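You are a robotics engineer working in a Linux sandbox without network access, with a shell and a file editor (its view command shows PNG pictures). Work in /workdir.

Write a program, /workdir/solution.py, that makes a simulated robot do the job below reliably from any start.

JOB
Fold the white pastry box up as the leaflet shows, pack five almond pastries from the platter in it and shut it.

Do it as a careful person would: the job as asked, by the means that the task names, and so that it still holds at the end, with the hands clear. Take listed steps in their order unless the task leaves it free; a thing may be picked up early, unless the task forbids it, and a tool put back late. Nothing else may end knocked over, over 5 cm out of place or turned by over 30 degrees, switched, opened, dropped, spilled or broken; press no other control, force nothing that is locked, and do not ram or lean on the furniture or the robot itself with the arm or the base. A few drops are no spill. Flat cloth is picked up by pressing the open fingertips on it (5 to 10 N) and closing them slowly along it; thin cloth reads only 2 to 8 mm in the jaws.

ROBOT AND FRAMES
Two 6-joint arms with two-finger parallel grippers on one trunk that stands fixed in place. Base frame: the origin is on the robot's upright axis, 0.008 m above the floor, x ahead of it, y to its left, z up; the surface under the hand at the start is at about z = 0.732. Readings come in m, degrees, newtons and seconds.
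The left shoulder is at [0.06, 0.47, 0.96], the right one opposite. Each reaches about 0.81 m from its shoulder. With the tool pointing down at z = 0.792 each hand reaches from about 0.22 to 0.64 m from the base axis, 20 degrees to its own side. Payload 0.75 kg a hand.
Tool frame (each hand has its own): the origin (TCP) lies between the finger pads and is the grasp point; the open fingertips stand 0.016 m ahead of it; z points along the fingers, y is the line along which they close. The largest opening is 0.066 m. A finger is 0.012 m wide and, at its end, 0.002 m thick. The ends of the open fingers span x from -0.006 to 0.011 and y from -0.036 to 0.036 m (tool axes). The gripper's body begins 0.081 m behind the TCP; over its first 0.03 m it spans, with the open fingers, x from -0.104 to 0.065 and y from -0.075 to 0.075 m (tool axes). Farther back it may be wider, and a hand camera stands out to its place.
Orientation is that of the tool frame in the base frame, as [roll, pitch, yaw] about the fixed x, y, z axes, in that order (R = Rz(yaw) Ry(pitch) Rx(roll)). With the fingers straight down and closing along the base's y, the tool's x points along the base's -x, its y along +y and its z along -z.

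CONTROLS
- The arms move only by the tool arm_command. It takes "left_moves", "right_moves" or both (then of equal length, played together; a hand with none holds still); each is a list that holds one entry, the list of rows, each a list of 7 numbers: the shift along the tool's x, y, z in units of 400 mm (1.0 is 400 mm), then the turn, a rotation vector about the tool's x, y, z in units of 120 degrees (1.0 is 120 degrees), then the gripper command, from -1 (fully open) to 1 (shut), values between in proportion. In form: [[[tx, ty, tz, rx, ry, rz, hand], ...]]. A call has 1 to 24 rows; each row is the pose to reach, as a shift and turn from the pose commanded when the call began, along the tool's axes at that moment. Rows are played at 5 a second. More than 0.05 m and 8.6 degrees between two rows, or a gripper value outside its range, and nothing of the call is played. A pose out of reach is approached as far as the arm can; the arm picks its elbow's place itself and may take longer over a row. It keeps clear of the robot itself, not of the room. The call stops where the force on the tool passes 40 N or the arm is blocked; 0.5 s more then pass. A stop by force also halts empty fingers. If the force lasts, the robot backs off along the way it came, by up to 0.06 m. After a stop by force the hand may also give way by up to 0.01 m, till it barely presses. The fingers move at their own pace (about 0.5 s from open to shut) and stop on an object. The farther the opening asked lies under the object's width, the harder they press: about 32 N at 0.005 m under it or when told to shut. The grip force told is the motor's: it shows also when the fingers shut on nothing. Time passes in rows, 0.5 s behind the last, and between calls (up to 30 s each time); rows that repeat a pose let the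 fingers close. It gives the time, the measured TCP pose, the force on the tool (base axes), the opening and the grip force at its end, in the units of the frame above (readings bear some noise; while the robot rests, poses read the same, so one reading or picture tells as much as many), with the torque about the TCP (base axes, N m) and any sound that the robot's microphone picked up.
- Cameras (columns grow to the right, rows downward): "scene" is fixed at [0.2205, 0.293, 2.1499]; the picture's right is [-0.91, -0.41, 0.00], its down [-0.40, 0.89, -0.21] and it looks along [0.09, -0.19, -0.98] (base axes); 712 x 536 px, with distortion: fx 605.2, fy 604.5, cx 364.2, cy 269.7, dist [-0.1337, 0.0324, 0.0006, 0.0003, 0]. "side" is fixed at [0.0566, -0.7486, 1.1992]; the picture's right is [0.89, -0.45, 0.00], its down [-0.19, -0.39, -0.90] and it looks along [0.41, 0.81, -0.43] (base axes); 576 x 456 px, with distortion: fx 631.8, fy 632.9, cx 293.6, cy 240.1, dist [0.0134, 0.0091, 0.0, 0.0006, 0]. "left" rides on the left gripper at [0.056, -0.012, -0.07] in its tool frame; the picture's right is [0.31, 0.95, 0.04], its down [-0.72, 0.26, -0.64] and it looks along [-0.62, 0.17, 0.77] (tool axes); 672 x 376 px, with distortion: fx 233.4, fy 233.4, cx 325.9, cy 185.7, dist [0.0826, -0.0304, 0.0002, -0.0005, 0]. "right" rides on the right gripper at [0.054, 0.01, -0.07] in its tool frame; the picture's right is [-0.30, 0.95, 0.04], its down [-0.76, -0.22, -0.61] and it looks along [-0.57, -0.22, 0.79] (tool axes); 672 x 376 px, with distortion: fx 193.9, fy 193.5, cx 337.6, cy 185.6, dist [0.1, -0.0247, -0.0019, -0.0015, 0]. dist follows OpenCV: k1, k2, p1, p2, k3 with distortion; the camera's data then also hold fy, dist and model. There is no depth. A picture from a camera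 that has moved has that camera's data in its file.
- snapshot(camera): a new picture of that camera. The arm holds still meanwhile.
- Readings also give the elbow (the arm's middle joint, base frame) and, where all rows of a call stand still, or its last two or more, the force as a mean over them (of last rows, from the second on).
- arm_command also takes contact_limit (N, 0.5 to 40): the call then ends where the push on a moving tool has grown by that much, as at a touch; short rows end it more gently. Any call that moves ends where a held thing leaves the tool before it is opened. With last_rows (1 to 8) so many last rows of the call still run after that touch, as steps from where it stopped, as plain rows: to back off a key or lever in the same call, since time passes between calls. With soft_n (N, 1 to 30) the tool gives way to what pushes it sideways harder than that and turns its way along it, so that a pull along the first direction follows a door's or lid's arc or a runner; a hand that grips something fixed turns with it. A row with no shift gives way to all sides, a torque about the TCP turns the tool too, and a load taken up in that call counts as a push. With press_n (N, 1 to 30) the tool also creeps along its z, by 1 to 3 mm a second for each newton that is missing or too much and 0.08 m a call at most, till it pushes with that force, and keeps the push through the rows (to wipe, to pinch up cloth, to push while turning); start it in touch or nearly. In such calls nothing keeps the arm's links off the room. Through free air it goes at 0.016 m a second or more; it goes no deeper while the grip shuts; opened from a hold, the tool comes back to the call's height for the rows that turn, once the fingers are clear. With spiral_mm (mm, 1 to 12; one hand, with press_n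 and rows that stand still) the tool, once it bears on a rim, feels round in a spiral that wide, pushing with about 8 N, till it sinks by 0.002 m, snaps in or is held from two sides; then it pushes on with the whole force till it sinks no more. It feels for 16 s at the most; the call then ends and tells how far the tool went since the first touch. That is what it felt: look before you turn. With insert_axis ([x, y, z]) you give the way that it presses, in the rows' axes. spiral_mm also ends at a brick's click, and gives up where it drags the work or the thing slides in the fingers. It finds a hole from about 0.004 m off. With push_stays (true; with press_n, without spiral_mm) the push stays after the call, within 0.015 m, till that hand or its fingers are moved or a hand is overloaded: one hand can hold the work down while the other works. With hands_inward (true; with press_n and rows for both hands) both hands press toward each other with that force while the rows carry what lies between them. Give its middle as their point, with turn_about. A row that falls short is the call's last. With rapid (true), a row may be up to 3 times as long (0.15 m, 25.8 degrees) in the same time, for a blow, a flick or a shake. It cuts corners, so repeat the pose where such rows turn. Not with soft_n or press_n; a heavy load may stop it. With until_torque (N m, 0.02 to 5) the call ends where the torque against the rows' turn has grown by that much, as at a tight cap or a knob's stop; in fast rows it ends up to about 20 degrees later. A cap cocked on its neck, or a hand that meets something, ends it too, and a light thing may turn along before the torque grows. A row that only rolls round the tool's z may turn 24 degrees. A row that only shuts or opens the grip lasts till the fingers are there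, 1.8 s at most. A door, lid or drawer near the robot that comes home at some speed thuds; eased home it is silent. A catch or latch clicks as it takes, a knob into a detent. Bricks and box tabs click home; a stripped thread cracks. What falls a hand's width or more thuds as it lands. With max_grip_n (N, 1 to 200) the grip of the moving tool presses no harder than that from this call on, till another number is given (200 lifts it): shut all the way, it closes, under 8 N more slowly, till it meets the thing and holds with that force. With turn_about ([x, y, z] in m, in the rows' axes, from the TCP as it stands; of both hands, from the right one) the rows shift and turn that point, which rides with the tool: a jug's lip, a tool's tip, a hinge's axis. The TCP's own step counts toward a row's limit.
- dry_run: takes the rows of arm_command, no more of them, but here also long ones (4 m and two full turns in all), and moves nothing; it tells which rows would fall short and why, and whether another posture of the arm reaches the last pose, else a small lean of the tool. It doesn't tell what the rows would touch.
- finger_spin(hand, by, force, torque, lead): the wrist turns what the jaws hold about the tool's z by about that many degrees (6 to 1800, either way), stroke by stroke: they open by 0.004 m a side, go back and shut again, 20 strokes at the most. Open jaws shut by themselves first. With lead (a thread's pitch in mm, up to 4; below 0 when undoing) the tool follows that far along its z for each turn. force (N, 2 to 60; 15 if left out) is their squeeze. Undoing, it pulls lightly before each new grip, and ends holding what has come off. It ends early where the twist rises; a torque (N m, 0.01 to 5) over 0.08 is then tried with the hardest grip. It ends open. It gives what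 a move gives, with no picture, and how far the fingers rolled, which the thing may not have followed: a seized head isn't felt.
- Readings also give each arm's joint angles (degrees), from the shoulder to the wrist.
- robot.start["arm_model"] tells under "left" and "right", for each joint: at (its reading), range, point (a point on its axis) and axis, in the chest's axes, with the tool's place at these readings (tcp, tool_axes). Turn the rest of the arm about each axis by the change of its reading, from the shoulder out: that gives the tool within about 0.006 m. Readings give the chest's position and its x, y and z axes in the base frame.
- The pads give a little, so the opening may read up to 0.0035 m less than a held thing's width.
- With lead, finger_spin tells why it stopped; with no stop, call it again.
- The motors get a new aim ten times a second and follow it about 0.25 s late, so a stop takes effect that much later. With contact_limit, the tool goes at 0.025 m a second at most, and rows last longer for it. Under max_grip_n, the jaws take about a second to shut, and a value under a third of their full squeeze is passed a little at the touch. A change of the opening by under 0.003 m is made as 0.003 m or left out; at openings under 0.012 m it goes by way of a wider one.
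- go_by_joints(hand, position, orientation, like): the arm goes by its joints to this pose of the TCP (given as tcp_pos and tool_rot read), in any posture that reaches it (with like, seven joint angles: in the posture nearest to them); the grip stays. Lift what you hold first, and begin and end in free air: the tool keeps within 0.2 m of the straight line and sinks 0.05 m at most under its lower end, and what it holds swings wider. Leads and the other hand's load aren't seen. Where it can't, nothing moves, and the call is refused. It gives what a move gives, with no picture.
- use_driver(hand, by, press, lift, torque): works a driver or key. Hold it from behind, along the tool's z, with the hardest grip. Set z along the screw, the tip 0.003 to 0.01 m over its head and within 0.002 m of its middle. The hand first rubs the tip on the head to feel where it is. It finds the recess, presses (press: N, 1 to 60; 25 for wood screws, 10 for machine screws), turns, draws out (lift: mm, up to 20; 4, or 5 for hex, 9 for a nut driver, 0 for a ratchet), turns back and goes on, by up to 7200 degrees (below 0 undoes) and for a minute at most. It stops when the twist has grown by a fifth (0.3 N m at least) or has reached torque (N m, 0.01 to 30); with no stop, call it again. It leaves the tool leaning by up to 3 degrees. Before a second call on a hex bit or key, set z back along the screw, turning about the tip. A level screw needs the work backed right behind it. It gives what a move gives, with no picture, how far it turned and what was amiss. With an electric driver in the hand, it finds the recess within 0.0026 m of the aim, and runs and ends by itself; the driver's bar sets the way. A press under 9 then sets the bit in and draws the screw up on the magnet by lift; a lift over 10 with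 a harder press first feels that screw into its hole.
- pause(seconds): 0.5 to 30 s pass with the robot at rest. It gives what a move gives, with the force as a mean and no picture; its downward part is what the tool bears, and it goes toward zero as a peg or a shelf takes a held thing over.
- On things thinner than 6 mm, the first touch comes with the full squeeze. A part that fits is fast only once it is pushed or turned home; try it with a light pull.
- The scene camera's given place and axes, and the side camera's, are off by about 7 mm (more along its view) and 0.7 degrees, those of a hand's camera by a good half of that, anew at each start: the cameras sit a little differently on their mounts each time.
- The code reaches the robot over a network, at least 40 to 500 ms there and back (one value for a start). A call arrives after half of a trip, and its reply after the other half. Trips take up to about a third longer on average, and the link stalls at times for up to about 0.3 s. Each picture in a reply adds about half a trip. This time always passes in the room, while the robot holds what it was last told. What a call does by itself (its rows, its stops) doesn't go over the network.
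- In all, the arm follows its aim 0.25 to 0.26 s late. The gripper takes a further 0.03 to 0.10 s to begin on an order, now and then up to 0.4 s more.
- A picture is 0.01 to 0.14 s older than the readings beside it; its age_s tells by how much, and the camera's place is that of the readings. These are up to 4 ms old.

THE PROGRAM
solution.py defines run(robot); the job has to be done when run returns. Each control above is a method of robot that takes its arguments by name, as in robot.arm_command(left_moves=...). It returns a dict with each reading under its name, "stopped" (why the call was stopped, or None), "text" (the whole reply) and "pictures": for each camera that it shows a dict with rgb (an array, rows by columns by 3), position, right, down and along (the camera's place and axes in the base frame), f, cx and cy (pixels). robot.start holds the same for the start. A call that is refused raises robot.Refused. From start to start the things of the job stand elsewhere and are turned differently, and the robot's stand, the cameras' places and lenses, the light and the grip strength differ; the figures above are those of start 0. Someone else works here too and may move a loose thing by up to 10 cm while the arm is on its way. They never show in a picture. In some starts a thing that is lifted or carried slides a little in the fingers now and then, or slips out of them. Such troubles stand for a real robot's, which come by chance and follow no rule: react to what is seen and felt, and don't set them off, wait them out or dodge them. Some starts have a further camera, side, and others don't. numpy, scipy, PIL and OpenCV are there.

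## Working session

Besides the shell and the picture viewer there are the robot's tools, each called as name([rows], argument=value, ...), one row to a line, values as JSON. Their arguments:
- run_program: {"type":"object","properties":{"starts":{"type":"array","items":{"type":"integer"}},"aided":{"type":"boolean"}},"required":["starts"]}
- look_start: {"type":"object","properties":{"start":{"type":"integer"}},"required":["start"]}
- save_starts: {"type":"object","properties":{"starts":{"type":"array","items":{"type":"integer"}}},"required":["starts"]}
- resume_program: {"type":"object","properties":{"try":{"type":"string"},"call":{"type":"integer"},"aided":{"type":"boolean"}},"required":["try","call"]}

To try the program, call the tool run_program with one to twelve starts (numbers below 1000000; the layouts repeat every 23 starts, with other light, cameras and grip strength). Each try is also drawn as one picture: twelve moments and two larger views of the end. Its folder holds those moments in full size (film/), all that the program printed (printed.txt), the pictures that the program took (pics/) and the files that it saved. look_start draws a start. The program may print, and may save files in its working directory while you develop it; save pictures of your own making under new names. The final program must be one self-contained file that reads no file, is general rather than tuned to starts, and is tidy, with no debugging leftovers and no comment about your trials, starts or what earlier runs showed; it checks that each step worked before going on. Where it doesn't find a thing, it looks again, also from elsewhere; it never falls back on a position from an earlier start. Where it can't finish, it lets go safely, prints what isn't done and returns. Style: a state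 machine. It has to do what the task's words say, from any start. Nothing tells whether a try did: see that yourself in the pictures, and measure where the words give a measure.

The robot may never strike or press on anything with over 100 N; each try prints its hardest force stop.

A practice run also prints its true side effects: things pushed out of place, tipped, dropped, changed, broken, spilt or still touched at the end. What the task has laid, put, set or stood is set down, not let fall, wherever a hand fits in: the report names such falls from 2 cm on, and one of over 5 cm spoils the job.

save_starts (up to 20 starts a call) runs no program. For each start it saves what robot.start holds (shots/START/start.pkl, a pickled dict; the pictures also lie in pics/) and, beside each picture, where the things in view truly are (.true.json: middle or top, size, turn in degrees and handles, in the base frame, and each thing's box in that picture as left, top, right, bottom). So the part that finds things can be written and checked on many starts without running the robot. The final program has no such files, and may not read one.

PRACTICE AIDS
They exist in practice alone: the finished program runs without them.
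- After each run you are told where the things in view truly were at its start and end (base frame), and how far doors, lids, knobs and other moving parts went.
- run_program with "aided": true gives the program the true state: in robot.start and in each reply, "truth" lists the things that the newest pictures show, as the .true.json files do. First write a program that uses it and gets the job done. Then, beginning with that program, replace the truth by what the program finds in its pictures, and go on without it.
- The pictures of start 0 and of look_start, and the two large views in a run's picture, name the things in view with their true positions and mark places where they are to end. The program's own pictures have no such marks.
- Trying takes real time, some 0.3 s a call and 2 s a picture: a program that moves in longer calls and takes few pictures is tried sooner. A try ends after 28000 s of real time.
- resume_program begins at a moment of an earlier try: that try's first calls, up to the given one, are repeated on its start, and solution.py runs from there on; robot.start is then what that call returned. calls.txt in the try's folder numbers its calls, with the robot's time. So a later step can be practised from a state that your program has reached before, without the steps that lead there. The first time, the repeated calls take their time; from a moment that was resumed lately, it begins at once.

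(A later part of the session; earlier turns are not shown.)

```bash
cd /workdir && wc -l src/*.py exp/*.py && cat src/base.py src/kin.py src/view.py src/arm.py
```

```text
  181 src/arm.py
   72 src/base.py
   79 src/box.py
   50 src/dev.py
  245 src/fold.py
   73 src/kin.py
  175 src/room.py
   48 src/view.py
   29 exp/common.py
  116 exp/common_old.py
   16 exp/e1.py
   28 exp/e2.py
   28 exp/e3.py
   13 exp/e4.py
    4 exp/e5.py
   25 exp/e6.py
   24 exp/e7.py
    2 exp/model.py
   21 exp/s1.py
 1229 total
import re

import numpy as np
import cv2
from scipy import ndimage, optimize
from scipy.spatial.transform import Rotation

HANDS = ("left", "right")
TIP = 0.016
OPEN = 0.066
UP = np.array([0.0, 0.0, 1.0])
DOWN = np.diag([-1.0, 1.0, -1.0])


def vec(*a):
    return np.array(a, float)


def unit(v):
    return v / np.linalg.norm(v)


def turn(axis, degrees):
    x, y, z = unit(np.asarray(axis, float))
    K, a = np.array([[0, -z, y], [z, 0, -x], [-y, x, 0]]), np.radians(degrees)
    return np.eye(3) + np.sin(a) * K + (1 - np.cos(a)) * K @ K


def rotvec(R):
    return Rotation.from_matrix(R).as_rotvec(degrees=True)


def frame(R=np.eye(3), p=(0, 0, 0)):
    T = np.eye(4)
    T[:3, :3], T[:3, 3] = R, p
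    return T


def inv(T):
    return frame(T[:3, :3].T, -T[:3, :3].T @ T[:3, 3])


def apply(T, P):
    return np.asarray(P, float) @ T[:3, :3].T + T[:3, 3]


def about(point, axis, degrees):
    R = turn(axis, degrees)
    return frame(R, np.asarray(point) - R @ np.asarray(point))


def shift(*p):
    return frame(p=np.ravel(p))


def blend(A, B, t):
    R = A[:3, :3] @ Rotation.from_rotvec(t * rotvec(A[:3, :3].T @ B[:3, :3]), degrees=True).as_matrix()
    return frame(R, (1 - t) * A[:3, 3] + t * B[:3, 3])


def tool_axes(z, y):
    z = unit(np.asarray(z, float))
    y = unit(y - z * np.dot(y, z))
    return np.column_stack([np.cross(y, z), y, z])


def sin(degrees):
    return np.sin(np.radians(degrees))


def cos(degrees):
    return np.cos(np.radians(degrees))


class Chain:
    """Kinematics of one arm; poses are those of the point between the fingertips."""

    USED = [0, 1, 3, 4, 5, 6]

    def __init__(self, model, chest):
        self.at = np.array(model["at"])[self.USED]
        self.range = np.array(model["range"])[self.USED]
        points = apply(chest, model["point"])[self.USED]
        axes = (np.array(model["axis"]) @ chest[:3, :3].T)[self.USED]
        R = Rotation.from_matrix(np.array(model["tool_axes"]).T).as_matrix()
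        tip = chest @ frame(R, model["tcp"]) @ shift(0, 0, TIP)
        undo, self.points, self.axes = np.eye(4), [], []
        for point, axis, angle in zip(points, axes, self.at):
            self.points.append(apply(undo, point))
            self.axes.append(np.round(undo[:3, :3] @ axis))
            undo = undo @ about(point, axis, -angle)
        self.shoulder = points[1]
        upper = self.points[2] - self.points[1]
        self.upper, self.bend = np.linalg.norm(upper), np.arctan2(upper[0], upper[2])
        self.fore = np.linalg.norm(points[4] - points[2])
        self.hand = np.linalg.norm(tip[:3, 3] - points[4])
        self.home = frame(np.round((undo @ tip)[:3, :3]), (undo @ tip)[:3, 3])

    def links(self, q):
        T, out = np.eye(4), []
        for point, axis, angle in zip(self.points, self.axes, q):
            T = T @ about(point, axis, angle)
            out.append(T)
        return out

    def forward(self, q):
        return self.links(q)[-1] @ self.home

    def jacobian(self, q):
        links = self.links(q)
        tip = (links[-1] @ self.home)[:3, 3]
        axes = np.array([T[:3, :3] @ a for T, a in zip(links, self.axes)])
        points = np.array([apply(T, p) for T, p in zip(links, self.points)])
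        return np.vstack([np.cross(axes, tip - points).T, axes.T])

    def weight(self, q):
        """Rough torque of gravity on the shoulder and the elbow."""
        links = self.links(q)
        elbow, wrist = apply(links[2], self.points[2]), apply(links[4], self.points[4])
        masses = ((0.8, (self.shoulder + 2 * elbow) / 3), (0.73, (elbow + wrist) / 2),
                  (0.8, apply(links[-1] @ self.home, [0, 0, -0.12])))
        out = links[0][:3, 0]
        return [9.81 * sum(m * (p - joint) @ out for m, p in masses[k:])
                for k, joint in enumerate((self.shoulder, elbow))]

    def inverse(self, T, near=None):
        """Joint angles for a pose, elbow up, or None if it is out of reach."""
        d = T[:3, 3] - self.hand * T[:3, 2] - self.shoulder
        a, b, c = self.upper, self.fore, np.linalg.norm(d)
        if not abs(a - b) < c < a + b:
            return None
        lean = np.arctan2(np.hypot(d[0], d[1]), d[2]) - np.arccos((a * a + c * c - b * b) / (2 * a * c))
        elbow = np.pi - np.arccos((a * a + b * b - c * c) / (2 * a * b))
        q = np.degrees([np.arctan2(d[1], d[0]) * self.axes[0][2], lean - self.bend, elbow + self.bend])
        M = (turn(self.axes[0], q[0]) @ turn(self.axes[1], q[1] + q[2])).T @ T[:3, :3] @ self.home[:3, :3].T
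        roll, spin = np.arctan2(M[1, 2], M[0, 2]), np.arctan2(M[2, 1], -M[2, 0])
        roll, pitch, spin = np.degrees([roll, np.arccos(np.clip(M[2, 2], -1, 1)), spin])
        signs = vec(self.axes[3][2], 1, self.axes[5][2])
        options = [np.r_[q, (signs * w + 180) % 360 - 180]
                   for w in ((roll, pitch, spin), (roll + 180, -pitch, spin + 180))]
        if near is None:
            return options[0]
        return min(options, key=lambda o: np.abs(o - near).max())




class View:
    """One picture with its lens; `pose` is the camera's frame in the base frame."""

    def __init__(self, picture):
        self.rgb = np.asarray(picture["rgb"]).astype(np.float32)
        axes = np.column_stack([picture["right"], picture["down"], picture["along"]])
        self.pose = frame(Rotation.from_matrix(axes).as_matrix(), picture["position"])
        self.focal = vec(picture["f"], picture.get("fy", picture["f"]))
        self.centre = vec(picture["cx"], picture["cy"])
        self.dist = np.asarray(picture.get("dist", np.zeros(5)), float)
        self.size = vec(self.rgb.shape[1], self.rgb.shape[0])
        corners = self.rays(vec([0, 0], [1, 0], [0, 1], [1, 1]) * self.size)
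        self.widest = 1.05 * (corners[:, :2] ** 2).sum(1).max()

    def bend(self, xy):
        k1, k2, p1, p2, k3 = self.dist
        x, y = xy[..., 0], xy[..., 1]
        r = x * x + y * y
        gain = 1 + r * (k1 + r * (k2 + r * k3))
        return np.stack([x * gain + 2 * p1 * x * y + p2 * (r + 2 * x * x),
                         y * gain + p1 * (r + 2 * y * y) + 2 * p2 * x * y], -1)

    def rays(self, pixels):
        """Directions in the camera's frame."""
        goal = (np.asarray(pixels, float) - self.centre) / self.focal
        xy = goal.copy()
        for _ in range(15):
            xy = np.clip(xy + goal - self.bend(xy), -1.3 * np.abs(goal) - 0.02, 1.3 * np.abs(goal) + 0.02)
        return np.concatenate([xy, np.ones_like(xy[..., :1])], -1)

    def project(self, P):
        """Pixels of points given in the camera's frame."""
        xy = P[..., :2] / np.maximum(P[..., 2:], 1e-4)
        over = np.sqrt(np.maximum((xy ** 2).sum(-1, keepdims=True) / self.widest, 1))
        return self.bend(xy / over) * over * self.focal + self.centre

    def inside(self, pixels, border=2):
        return ((pixels > border) & (pixels < self.size - 1 - border)).all(-1)


def sample(image, pixels):
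    flat = np.clip(pixels.reshape(-1, 2), -9, 9999).astype(np.float32)
    count = len(flat)
    flat = np.resize(flat, (count // 1000 + 1, 1000, 2))
    out = cv2.remap(image, flat, None, cv2.INTER_LINEAR, borderMode=cv2.BORDER_REPLICATE)
    return out.reshape(-1, *image.shape[2:])[:count].reshape(*pixels.shape[:-1], *image.shape[2:])


class Trouble(Exception):
    """A step did not work out."""


class Arm:
    """One arm: its calibration, its last command and its last reading."""

    STIFFNESS = vec(3.0, 4.0, 3.5, 2.0, 2.5, 0.5)
    HAND = vec([3, 3, -8, 8], [3, -3, -8, 8], [1, 9, -34, 14], [1, -9, -34, 14], [0, 13, -66, 21], [0, -13, -66, 21],
               [0, -57, -114, 28], [0, -25, -117, 30], [0, 25, -117, 30], [0, 57, -114, 28], [55, 0, -94, 22],
               [-86, 0, -128, 33], [-48, 0, -138, 22], [0, 0, -150, 36], [0, 0, -190, 32]) / 1000

    def __init__(self, name, start):
        self.name = name
        self.chain = Chain(start["arm_model"][name], frame(np.array(start["chest axes"]).T, start["chest position"]))
        self.offset, self.grasp = np.zeros(6), np.eye(4)
        self.read(start)
        self.mount = inv(self.chain.forward(self.q)) @ View(start["pictures"][name]).pose
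        self.aim_gap = self.gap
        self.assume(self.q)

    def read(self, reply):
        R = Rotation.from_euler("xyz", reply[self.name + "_tool_rot"], degrees=True).as_matrix()
        angles = np.array(reply[self.name + "_joint angles"])[Chain.USED]
        q = self.chain.inverse(frame(R, reply[self.name + "_tcp_pos"]) @ shift(0, 0, TIP), angles)
        self.q = angles if q is None or np.abs(q - angles).max() > 1.5 else q
        self.gap = reply[self.name + "_finger_gap"]
        self.grip = reply[self.name + "_finger_force"]
        self.force = np.array(reply[self.name + "_ft_force"])

    def assume(self, q):
        """Take q as what the motors are now told."""
        self.told, self.wanted = q.copy(), self.q.copy()
        self.slack, self.trim = np.full(6, 0.5), np.zeros(6)
        self.aim, self.aim_push = self.tips, np.zeros(3)

    @property
    def pose(self):
        return self.chain.forward(self.q + self.offset)

    @property
    def tips(self):
        """The frame that the steps are planned in: between the fingertips, y closing, z going in."""
        return self.pose @ inv(self.grasp)

    def angles(self, T):
        q = self.chain.inverse(T)
        return None if q is None else q - self.offset

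    def margin(self, q):
        """Degrees to the nearest joint limit or to a stretched elbow or wrist; negative out of reach."""
        if q is None:
            return -90.0
        return min((q - self.chain.range[:, 0]).min(), (self.chain.range[:, 1] - q).min(), q[4] - 8, q[2] - 22)

    def balls(self, q, gap):
        """Balls (x, y, z, radius) that fill out the fingers (the first six), the hand and the forearm."""
        links = self.chain.links(q + self.offset)
        hand = self.HAND + np.outer([1, -1] * 3 + [0] * (len(self.HAND) - 6), (0, gap / 2, 0, 0))
        fore = np.linspace(apply(links[2], self.chain.points[2]), apply(links[4], self.chain.points[4]), 6)
        return np.r_[np.c_[apply(links[-1] @ self.chain.home, hand[:, :3]), hand[:, 3]], np.c_[fore, [0.045] * 6]]

    def lag(self, q):
        """How far friction leaves each joint off its command, going up and going down."""
        shoulder, elbow = self.chain.weight(q)
        return (vec(-0.15, 0.2, 0.25 * elbow - 0.85, -0.3, -0.3, -0.3),
                vec(0.15, 0.25 * shoulder + 0.55, 0.3 * elbow - 0.1, 0.3, 0.3, 0.3))

    def command(self, T, push):
        """Motor angles that bring the tool to T with the given push, allowing for friction."""
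        q = self.angles(T @ self.grasp)
        if self.margin(q) < -4 or np.abs(q - self.wanted).max() > 90:
            self.assume(self.told)
            raise Trouble(f"a pose is out of the {self.name} arm's reach")
        self.slack = np.clip(self.slack - (q - self.wanted) / 0.12, 0, 1)
        rising, falling = self.lag(q)
        self.wanted, self.aim, self.aim_push = q, T, push
        load = self.chain.jacobian(q)[:3].T @ push / self.STIFFNESS
        slack = 0.5 + (self.slack - 0.5) * np.interp(-push[2], (0, 10), (1.0, 0.45))
        q = q - rising - slack * (falling - rising) + load + self.trim
        return np.clip(q, self.chain.range[:, 0] + 0.5, self.chain.range[:, 1] - 0.5)


class Path:
    """Steps (pose, finger gap, push) for one arm, five a second."""

    def __init__(self, arm):
        self.arm, self.steps = arm, []

    @property
    def end(self):
        return self.steps[-1] if self.steps else (self.arm.aim, self.arm.aim_gap, self.arm.aim_push)

    def to(self, T=None, gap=None, push=None, step=0.035, degrees=7.0, rows=1):
        A, gap0, push0 = self.end
        T, gap = A if T is None else T, gap0 if gap is None else gap
        push = push0 if push is None else np.asarray(push, float) * np.ones(3)
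        rows = int(np.ceil(max(rows, np.linalg.norm(T[:3, 3] - A[:3, 3]) / step,
                               np.linalg.norm(rotvec(A[:3, :3].T @ T[:3, :3])) / degrees)))
        for t in np.arange(1, rows + 1) / rows:
            self.steps.append((blend(A, T, t), gap0 + t * (gap - gap0), push0 + t * (push - push0)))
        return self


class Rig:
    """Both arms and the cameras."""

    def __init__(self, robot):
        self.robot = robot
        self.left, self.right = self.arms = [Arm(name, robot.start) for name in HANDS]
        self.heard = ""

    def take(self, reply):
        for arm in self.arms:
            arm.read(reply)
        self.heard += " ".join(line for line in reply["text"].split("\n") if "sound" in line)
        return reply

    def rows(self, arm, motors, gaps):
        home, rows = inv(arm.chain.forward(arm.told) @ shift(0, 0, -TIP)), []
        for q, gap in zip(motors, gaps):
            D = home @ arm.chain.forward(q) @ shift(0, 0, -TIP)
            rows.append([*(D[:3, 3] / 0.4).tolist(), *(rotvec(D[:3, :3]) / 120).tolist(),
                         float(np.clip(1 - 2 * gap / OPEN, -1, 1))])
        arm.told, arm.aim_gap = motors[-1], gaps[-1]
        return [rows]

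    def play(self, *paths, sliding=True, **options):
        """Play the paths together; with `sliding`, what is between the fingers may give way."""
        count = max(len(path.steps) for path in paths)
        tracks = [[np.r_[path.arm.told, path.arm.aim_gap]] for path in paths]
        for k in range(count):
            goals, parts = [], 1
            for path, track in zip(paths, tracks):
                T, gap, push = path.steps[k] if k < len(path.steps) else path.end
                goals.append(np.r_[path.arm.command(T, push), gap])
                A, B = (path.arm.chain.forward(q[:6]) @ shift(0, 0, -TIP) for q in (track[-1], goals[-1]))
                parts = max(parts, np.linalg.norm(B[:3, 3] - A[:3, 3]) / 0.046,
                            np.linalg.norm(rotvec(A[:3, :3].T @ B[:3, :3])) / 7.8)
            for goal, track in zip(goals, tracks):
                track.extend(np.linspace(track[-1], goal, int(np.ceil(parts)) + 1)[1:])
        k = 1
        while k < len(tracks[0]):
            moves = {}
            for path, track in zip(paths, tracks):
                part = np.array(track[k:k + 24])
                moves[path.arm.name + "_moves"] = self.rows(path.arm, part[:, :6], part[:, 6])
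            reply = self.take(self.robot.arm_command(**moves, **options))
            if "out of reach" in reply["text"]:
                for path in paths:
                    path.arm.assume(path.arm.q)
                raise Trouble("an arm fell short of its aim")
            if not reply["stopped"]:
                k += 24
            elif sliding and "left the tool" in reply["text"]:
                row = re.search(r"in row (\d+)", reply["text"])
                k += int(row.group(1)) if row else 24
                for path in paths:
                    path.arm.told = path.arm.q
            else:
                for path in paths:
                    path.arm.assume(path.arm.q)
                raise Trouble(str(reply["stopped"]))

    def jump(self, arm, q):
        """Go straight to these joint angles, which also makes the command known exactly."""
        q = q - np.where(q > arm.q, *arm.lag(q))
        tcp = arm.chain.forward(q) @ shift(0, 0, -TIP)
        self.take(self.robot.go_by_joints(
            hand=arm.name, position=tcp[:3, 3].tolist(), like=np.insert(q, 2, 0).tolist(),
            orientation=Rotation.from_matrix(tcp[:3, :3]).as_euler("xyz", degrees=True).tolist()))
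        arm.assume(q)

    def look(self, camera):
        view = View(self.robot.snapshot(camera=camera)["pictures"][camera])
        for arm in self.arms:
            if arm.name == camera:
                view.q, view.gap, view.pose = arm.q, arm.gap, arm.pose @ arm.mount
        return view
```

```bash
cd /workdir && cat src/box.py src/room.py
```

```text
CARD = 0.003
HALF = CARD / 2


def mirrored(half):
    return half + [(-x, y) for x, y in half[::-1]]


def blank():
    """The die-cut blank: name -> (parent, hinge point, outward direction, outline), flat, in mm.

    x runs from the near side to the far side, y from the front wall to the lid.
    """
    parts = {
        "floor": (None, (0, 0), (0, 1), mirrored([(111.5, -91.6), (111.5, 91.6)])),
        "front": ("floor", (0, -91.6), (0, -1), mirrored([(111.5, -140.8), (111.5, -91.6)])),
        "rim": ("front", (0, -140.8), (0, -1), mirrored([(109.2, -147.5), (109.2, -140.8)])),
        "inner": ("rim", (0, -147.5), (0, -1),
                  mirrored([(45, -195.1), (45, -198.2), (78, -198.2), (78, -195.1), (106.4, -195.1), (108.9, -147.5)])),
        "back": ("floor", (0, 91.6), (0, 1), mirrored([(111.5, 91.6), (111.5, 140.8)])),
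        "lid": ("back", (0, 140.8), (0, 1), mirrored([(107.5, 140.8), (107.5, 314)])),
        "flap": ("lid", (0, 314), (0, 1), mirrored([(102.7, 314), (91, 355.3)])),
    }
    for side, s in (("near", -1), ("far", 1)):
        for name, parent, hinge, out, outline in (
                ("side", "floor", (111.5, 0), (1, 0), [(111.5, -88.2), (161.1, -88.2), (161.1, 88.2), (111.5, 88.2)]),
                ("front ear", side + " side", (136.8, -88.2), (0, -1),
                 [(113.8, -148.6), (149, -148.6), (159.2, -130), (159.2, -88.2), (113.8, -88.2)]),
                ("back ear", side + " side", (136.8, 88.2), (0, 1),
                 [(113.8, 88.2), (159.2, 88.2), (159.2, 126), (149, 144.4), (113.8, 144.4)]),
                ("wing", "lid", (106.6, 227.5), (1, 0),
                 [(106.6, 146), (118, 149.5), (128, 158), (138.2, 171.9), (148.5, 191.2), (148.5, 291.7), (106.6, 307.8)])):
            parts[f"{side} {name}"] = (parent, (s * hinge[0], hinge[1]), (s * out[0], out[1]),
                                       [(s * x, y) for x, y in outline][::s])
    return parts


class Panel:
    """A stiff part of the blank. Its frame: x along its crease, y across the panel, z to the box's inside."""

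    def __init__(self, parent, hinge, out, outline):
        self.parent = parent
        self.flat = frame(tool_axes(UP, vec(*out, 0)), vec(*hinge, 0) / 1000)
        self.outline = apply(inv(self.flat), np.c_[outline, np.zeros(len(outline))] / 1000)
        self.length = self.outline[:, 1].max()


PANELS = {name: Panel(*data) for name, data in blank().items()}


class Box:
    """Where the box's floor is and how far each crease is bent."""

    def __init__(self, pose, angles=None):
        self.pose = pose
        self.angles = {name: 0.0 for name in PANELS} | (angles or {})

    def crease(self, name):
        """The frame that the panel would have if its own crease were flat."""
        parent = PANELS[name].parent
        return self.pose if parent is None else self.panel(parent) @ inv(PANELS[parent].flat) @ PANELS[name].flat

    def panel(self, name):
        return self.crease(name) @ frame(turn((1, 0, 0), self.angles[name]))

    def bent(self, angles):
        return Box(self.pose, self.angles | angles)

    def blocks(self):
        return [block(self.panel(name), panel.outline.min(0), panel.outline.max(0)) for name, panel in PANELS.items()]

    def rim(self):
        """Points along the edges of all panels."""
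        return np.vstack([apply(self.panel(name), np.linspace(panel.outline, np.roll(panel.outline, 1, 0), 8).reshape(-1, 3))
                          for name, panel in PANELS.items()])


def block(pose, low, high):
    return inv(pose), np.asarray(low, float), np.asarray(high, float)


def clearance(balls, blocks):
    """Least distance between balls (x, y, z, radius) and blocks."""
    least = 1.0
    for undo, low, high in blocks:
        P = apply(undo, balls[:, :3])
        out = np.maximum(low - P, P - high)
        least = min(least, (np.linalg.norm(np.maximum(out, 0), axis=1) + np.minimum(out.max(1), 0) - balls[:, 3]).min())
    return least


def grasp(flip, lean):
    """The tool's pose in the frame of a step: turned over or not, and leaning about the closing line."""
    return (shift(0, 0, -0.0049 * abs(sin(lean))) @ frame(turn((0, 1, 0), lean) @ turn(UP, 180 * flip))
            @ shift(-0.0033, 0, 0))


def between(frames):
    """The frames, with more of them where they lie far apart."""
    out = [frames[0]]
    for A, B in zip(frames, frames[1:]):
        count = int(max(np.linalg.norm(B[:3, 3] - A[:3, 3]) / 0.04, np.linalg.norm(rotvec(A[:3, :3].T @ B[:3, :3])) / 14))
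        out += [blend(A, B, t) for t in np.arange(1, count + 1) / (count + 1)] + [B]
    return out


class Task:
    """The frames that a hand is to go through, led by one that lies `above` the first (a height or a vector)."""

    def __init__(self, arm, frames, gap, lean=0, above=0.06):
        self.arm, self.gap, self.leans = arm, gap, range(-lean, lean + 1, 10) if np.isscalar(lean) else lean
        self.frames = [shift(above * UP if np.isscalar(above) else above) @ frames[0], *frames]


class Cramped(Trouble):
    """The box has to stand elsewhere for this step; the argument says where."""


class Mover(Rig):
    """Brings the hands to their work without touching anything on the way."""

    BODY = [block(np.eye(4), (-0.3, -0.63, 0.76), (0.187, 0.63, 0.836))] + [
        block(shift(0.06, y, 0.83), (-0.1, -0.1, 0), (0.135, 0.1, 0.06)) for y in (-0.47, 0.47)]

    def __init__(self, robot):
        super().__init__(robot)
        self.box, self.origin, self.table, self.things = None, None, 0.76, []

    def other(self, arm):
        return self.right if arm is self.left else self.left

    def ease(self, arm, postures, gap, box, fingers=False, beside=None):
        """How comfortable a run of postures is: 1 with ample room, below 0 if it can't be done.

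        The fingers count against the box and the table only if `fingers` is set; `beside` is the other arm.
        """
        if any(q is None for q in postures) or np.abs(np.diff(postures, axis=0)).max(initial=0) > 70:
            return -9.0
        margin = min(arm.margin(q) for q in postures) / 10
        if margin < 0:
            return margin - 2
        balls = np.array([arm.balls(q, gap) for q in postures])
        body, balls = balls[:, 0 if fingers else 6:].reshape(-1, 4), balls.reshape(-1, 4)
        room = min(clearance(balls, self.BODY + self.things), (body[:, 2] - body[:, 3]).min() - self.table + 0.01,
                   clearance(body, box.blocks() if box else []) + 0.01)
        if beside is not None:
            apart = np.linalg.norm(balls[:, None, :3] - beside[:, :3], axis=2) - balls[:, 3:] - beside[:, 3]
            room = min(room, apart.min() + 0.005)
        return min(1.0, margin, room / 0.015)

    def choose(self, arm, frames, gap, leans, box, beside=None):
        """The best way to hold the tool through these frames: (worth, ease, grasp)."""
        best, frames = (-99.0, -99.0, None), between(frames)
        for lean in sorted(leans, key=abs):
            for flip in (0, 1):
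                if best[0] > 1 - abs(lean) / 150:
                    return best
                G = grasp(flip, lean)
                postures = [arm.angles(F @ G) for F in frames]
                ease = self.ease(arm, postures, gap, box, beside=beside)
                roll = abs(postures[0][5] - arm.q[5]) if ease > -9 else 0
                best = max(best, (ease - abs(lean) / 150 - roll / 4000, ease, G), key=lambda option: option[0])
        return best

    def aside(self, arm):
        other = self.other(arm)
        return other.balls(other.q, other.gap)

    def travel(self, arm, goal):
        """Go to these joint angles, by a detour if the straight way is not free."""
        beside, gap = self.aside(arm), max(arm.gap, arm.aim_gap)

        def raised(q, up, back):
            T = arm.chain.forward(q + arm.offset)
            inward = unit((arm.chain.shoulder - T[:3, 3]) * (1, 1, 0))
            return arm.angles(shift(up * UP + back * inward) @ T)

        def ease(stops):
            if any(q is None for q in stops):
                return -9.0
            way = [q for a, b in zip(stops, stops[1:]) for q in np.linspace(a, b, int(np.abs(b - a).max() / 8) + 3)]
            return self.ease(arm, way or stops, gap, self.box, True, beside)

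        enough, ways = min(0.9, ease([arm.q]), ease([goal])) - 0.05, []
        for rise in [None] + [(up, back) for up in (0.05, 0.11, 0.18) for back in (0, 0.06)]:
            middle = [raised(q, *rise) for q in (arm.q, goal)] if rise else []
            for stops in [middle[:1], middle[1:], middle][:1 + len(middle)]:
                ways.append((ease([arm.q, *stops, goal]), stops))
                if ways[-1][0] >= enough:
                    break
            if ways[-1][0] >= enough:
                break
        worth, stops = max(ways, key=lambda way: way[0])
        if worth < min(0, enough):
            raise Trouble(f"the {arm.name} arm has no free way")
        for q in stops + [goal]:
            self.jump(arm, q)

    def fits(self, box):
        """Whether the box can stand there: on the table, and clear of the other things."""
        u, v, _ = apply(inv(self.origin), box.pose[:3, 3])
        return -0.065 < u < 0.16 and -0.35 < v < 0.14 and self.spare(box) > min(0.014, self.spare(self.box) - 0.001)

    def spare(self, box):
        return clearance(np.pad(box.rim(), ((0, 0), (0, 1))), self.BODY + self.things)

    def make_room(self, *tasks):
        """Make sure that the box stands where the hands can do these tasks."""
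        def ease(box, least=-9.0):
            move, worst = box.pose @ inv(self.box.pose), 1.0
            for task in tasks:
                if worst > least:
                    frames = [move @ F for F in task.frames]
                    worst = min(worst, self.choose(task.arm, frames, task.gap, task.leans, box)[1])
            return worst

        best, goal = ease(self.box) + 0.15, None
        if best > 0.45:
            return
        moves = [vec(x, y, a) for x in range(-120, 121, 20) for y in range(-270, 181, 30) for a in (-12, 0, 12)]
        for move in sorted(moves, key=lambda move: np.linalg.norm(move * (1, 1, 6))):
            cost = np.linalg.norm(move * (1, 1, 6)) / 250
            if best > 1 - cost:
                break
            pose = shift(*move[:2] / 1000, 0) @ self.box.pose @ frame(turn(UP, move[2]))
            if all(self.fits(Box(blend(self.box.pose, pose, t), self.box.angles)) for t in (1, 0.66, 0.33)):
                worth = ease(Box(pose, self.box.angles), best + cost)
                if worth > 0.1 and worth - cost > best:
                    best, goal = worth - cost, pose
        if goal is not None:
            raise Cramped(goal)

    def approach(self, task, alone=True):
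        """Bring the hand to the first frame of the task, held so that it can go through all of them."""
        arm = task.arm
        if alone:
            self.make_room(task)
        _, ease, G = self.choose(arm, task.frames, task.gap, task.leans, self.box, self.aside(arm))
        if ease < -0.1:
            raise Trouble(f"the {arm.name} hand has no room")
        self.travel(arm, arm.angles(shift(0.004 * UP) @ task.frames[0] @ G))
        arm.grasp = G
        arm.aim = arm.tips
        return Path(arm).to(task.frames[0], task.gap).to().to()

    def withdraw(self, arm, gap=None, by=0.06):
        """Let go, take the load off and draw the fingers back."""
        back = unit(UP - arm.pose[:3, 2])
        path = Path(arm).to(gap=gap, push=0, rows=2).to()
        self.play(path.to(shift(0.008 * back) @ arm.aim, rows=2).to(shift(by * back) @ arm.aim, step=0.02))
```

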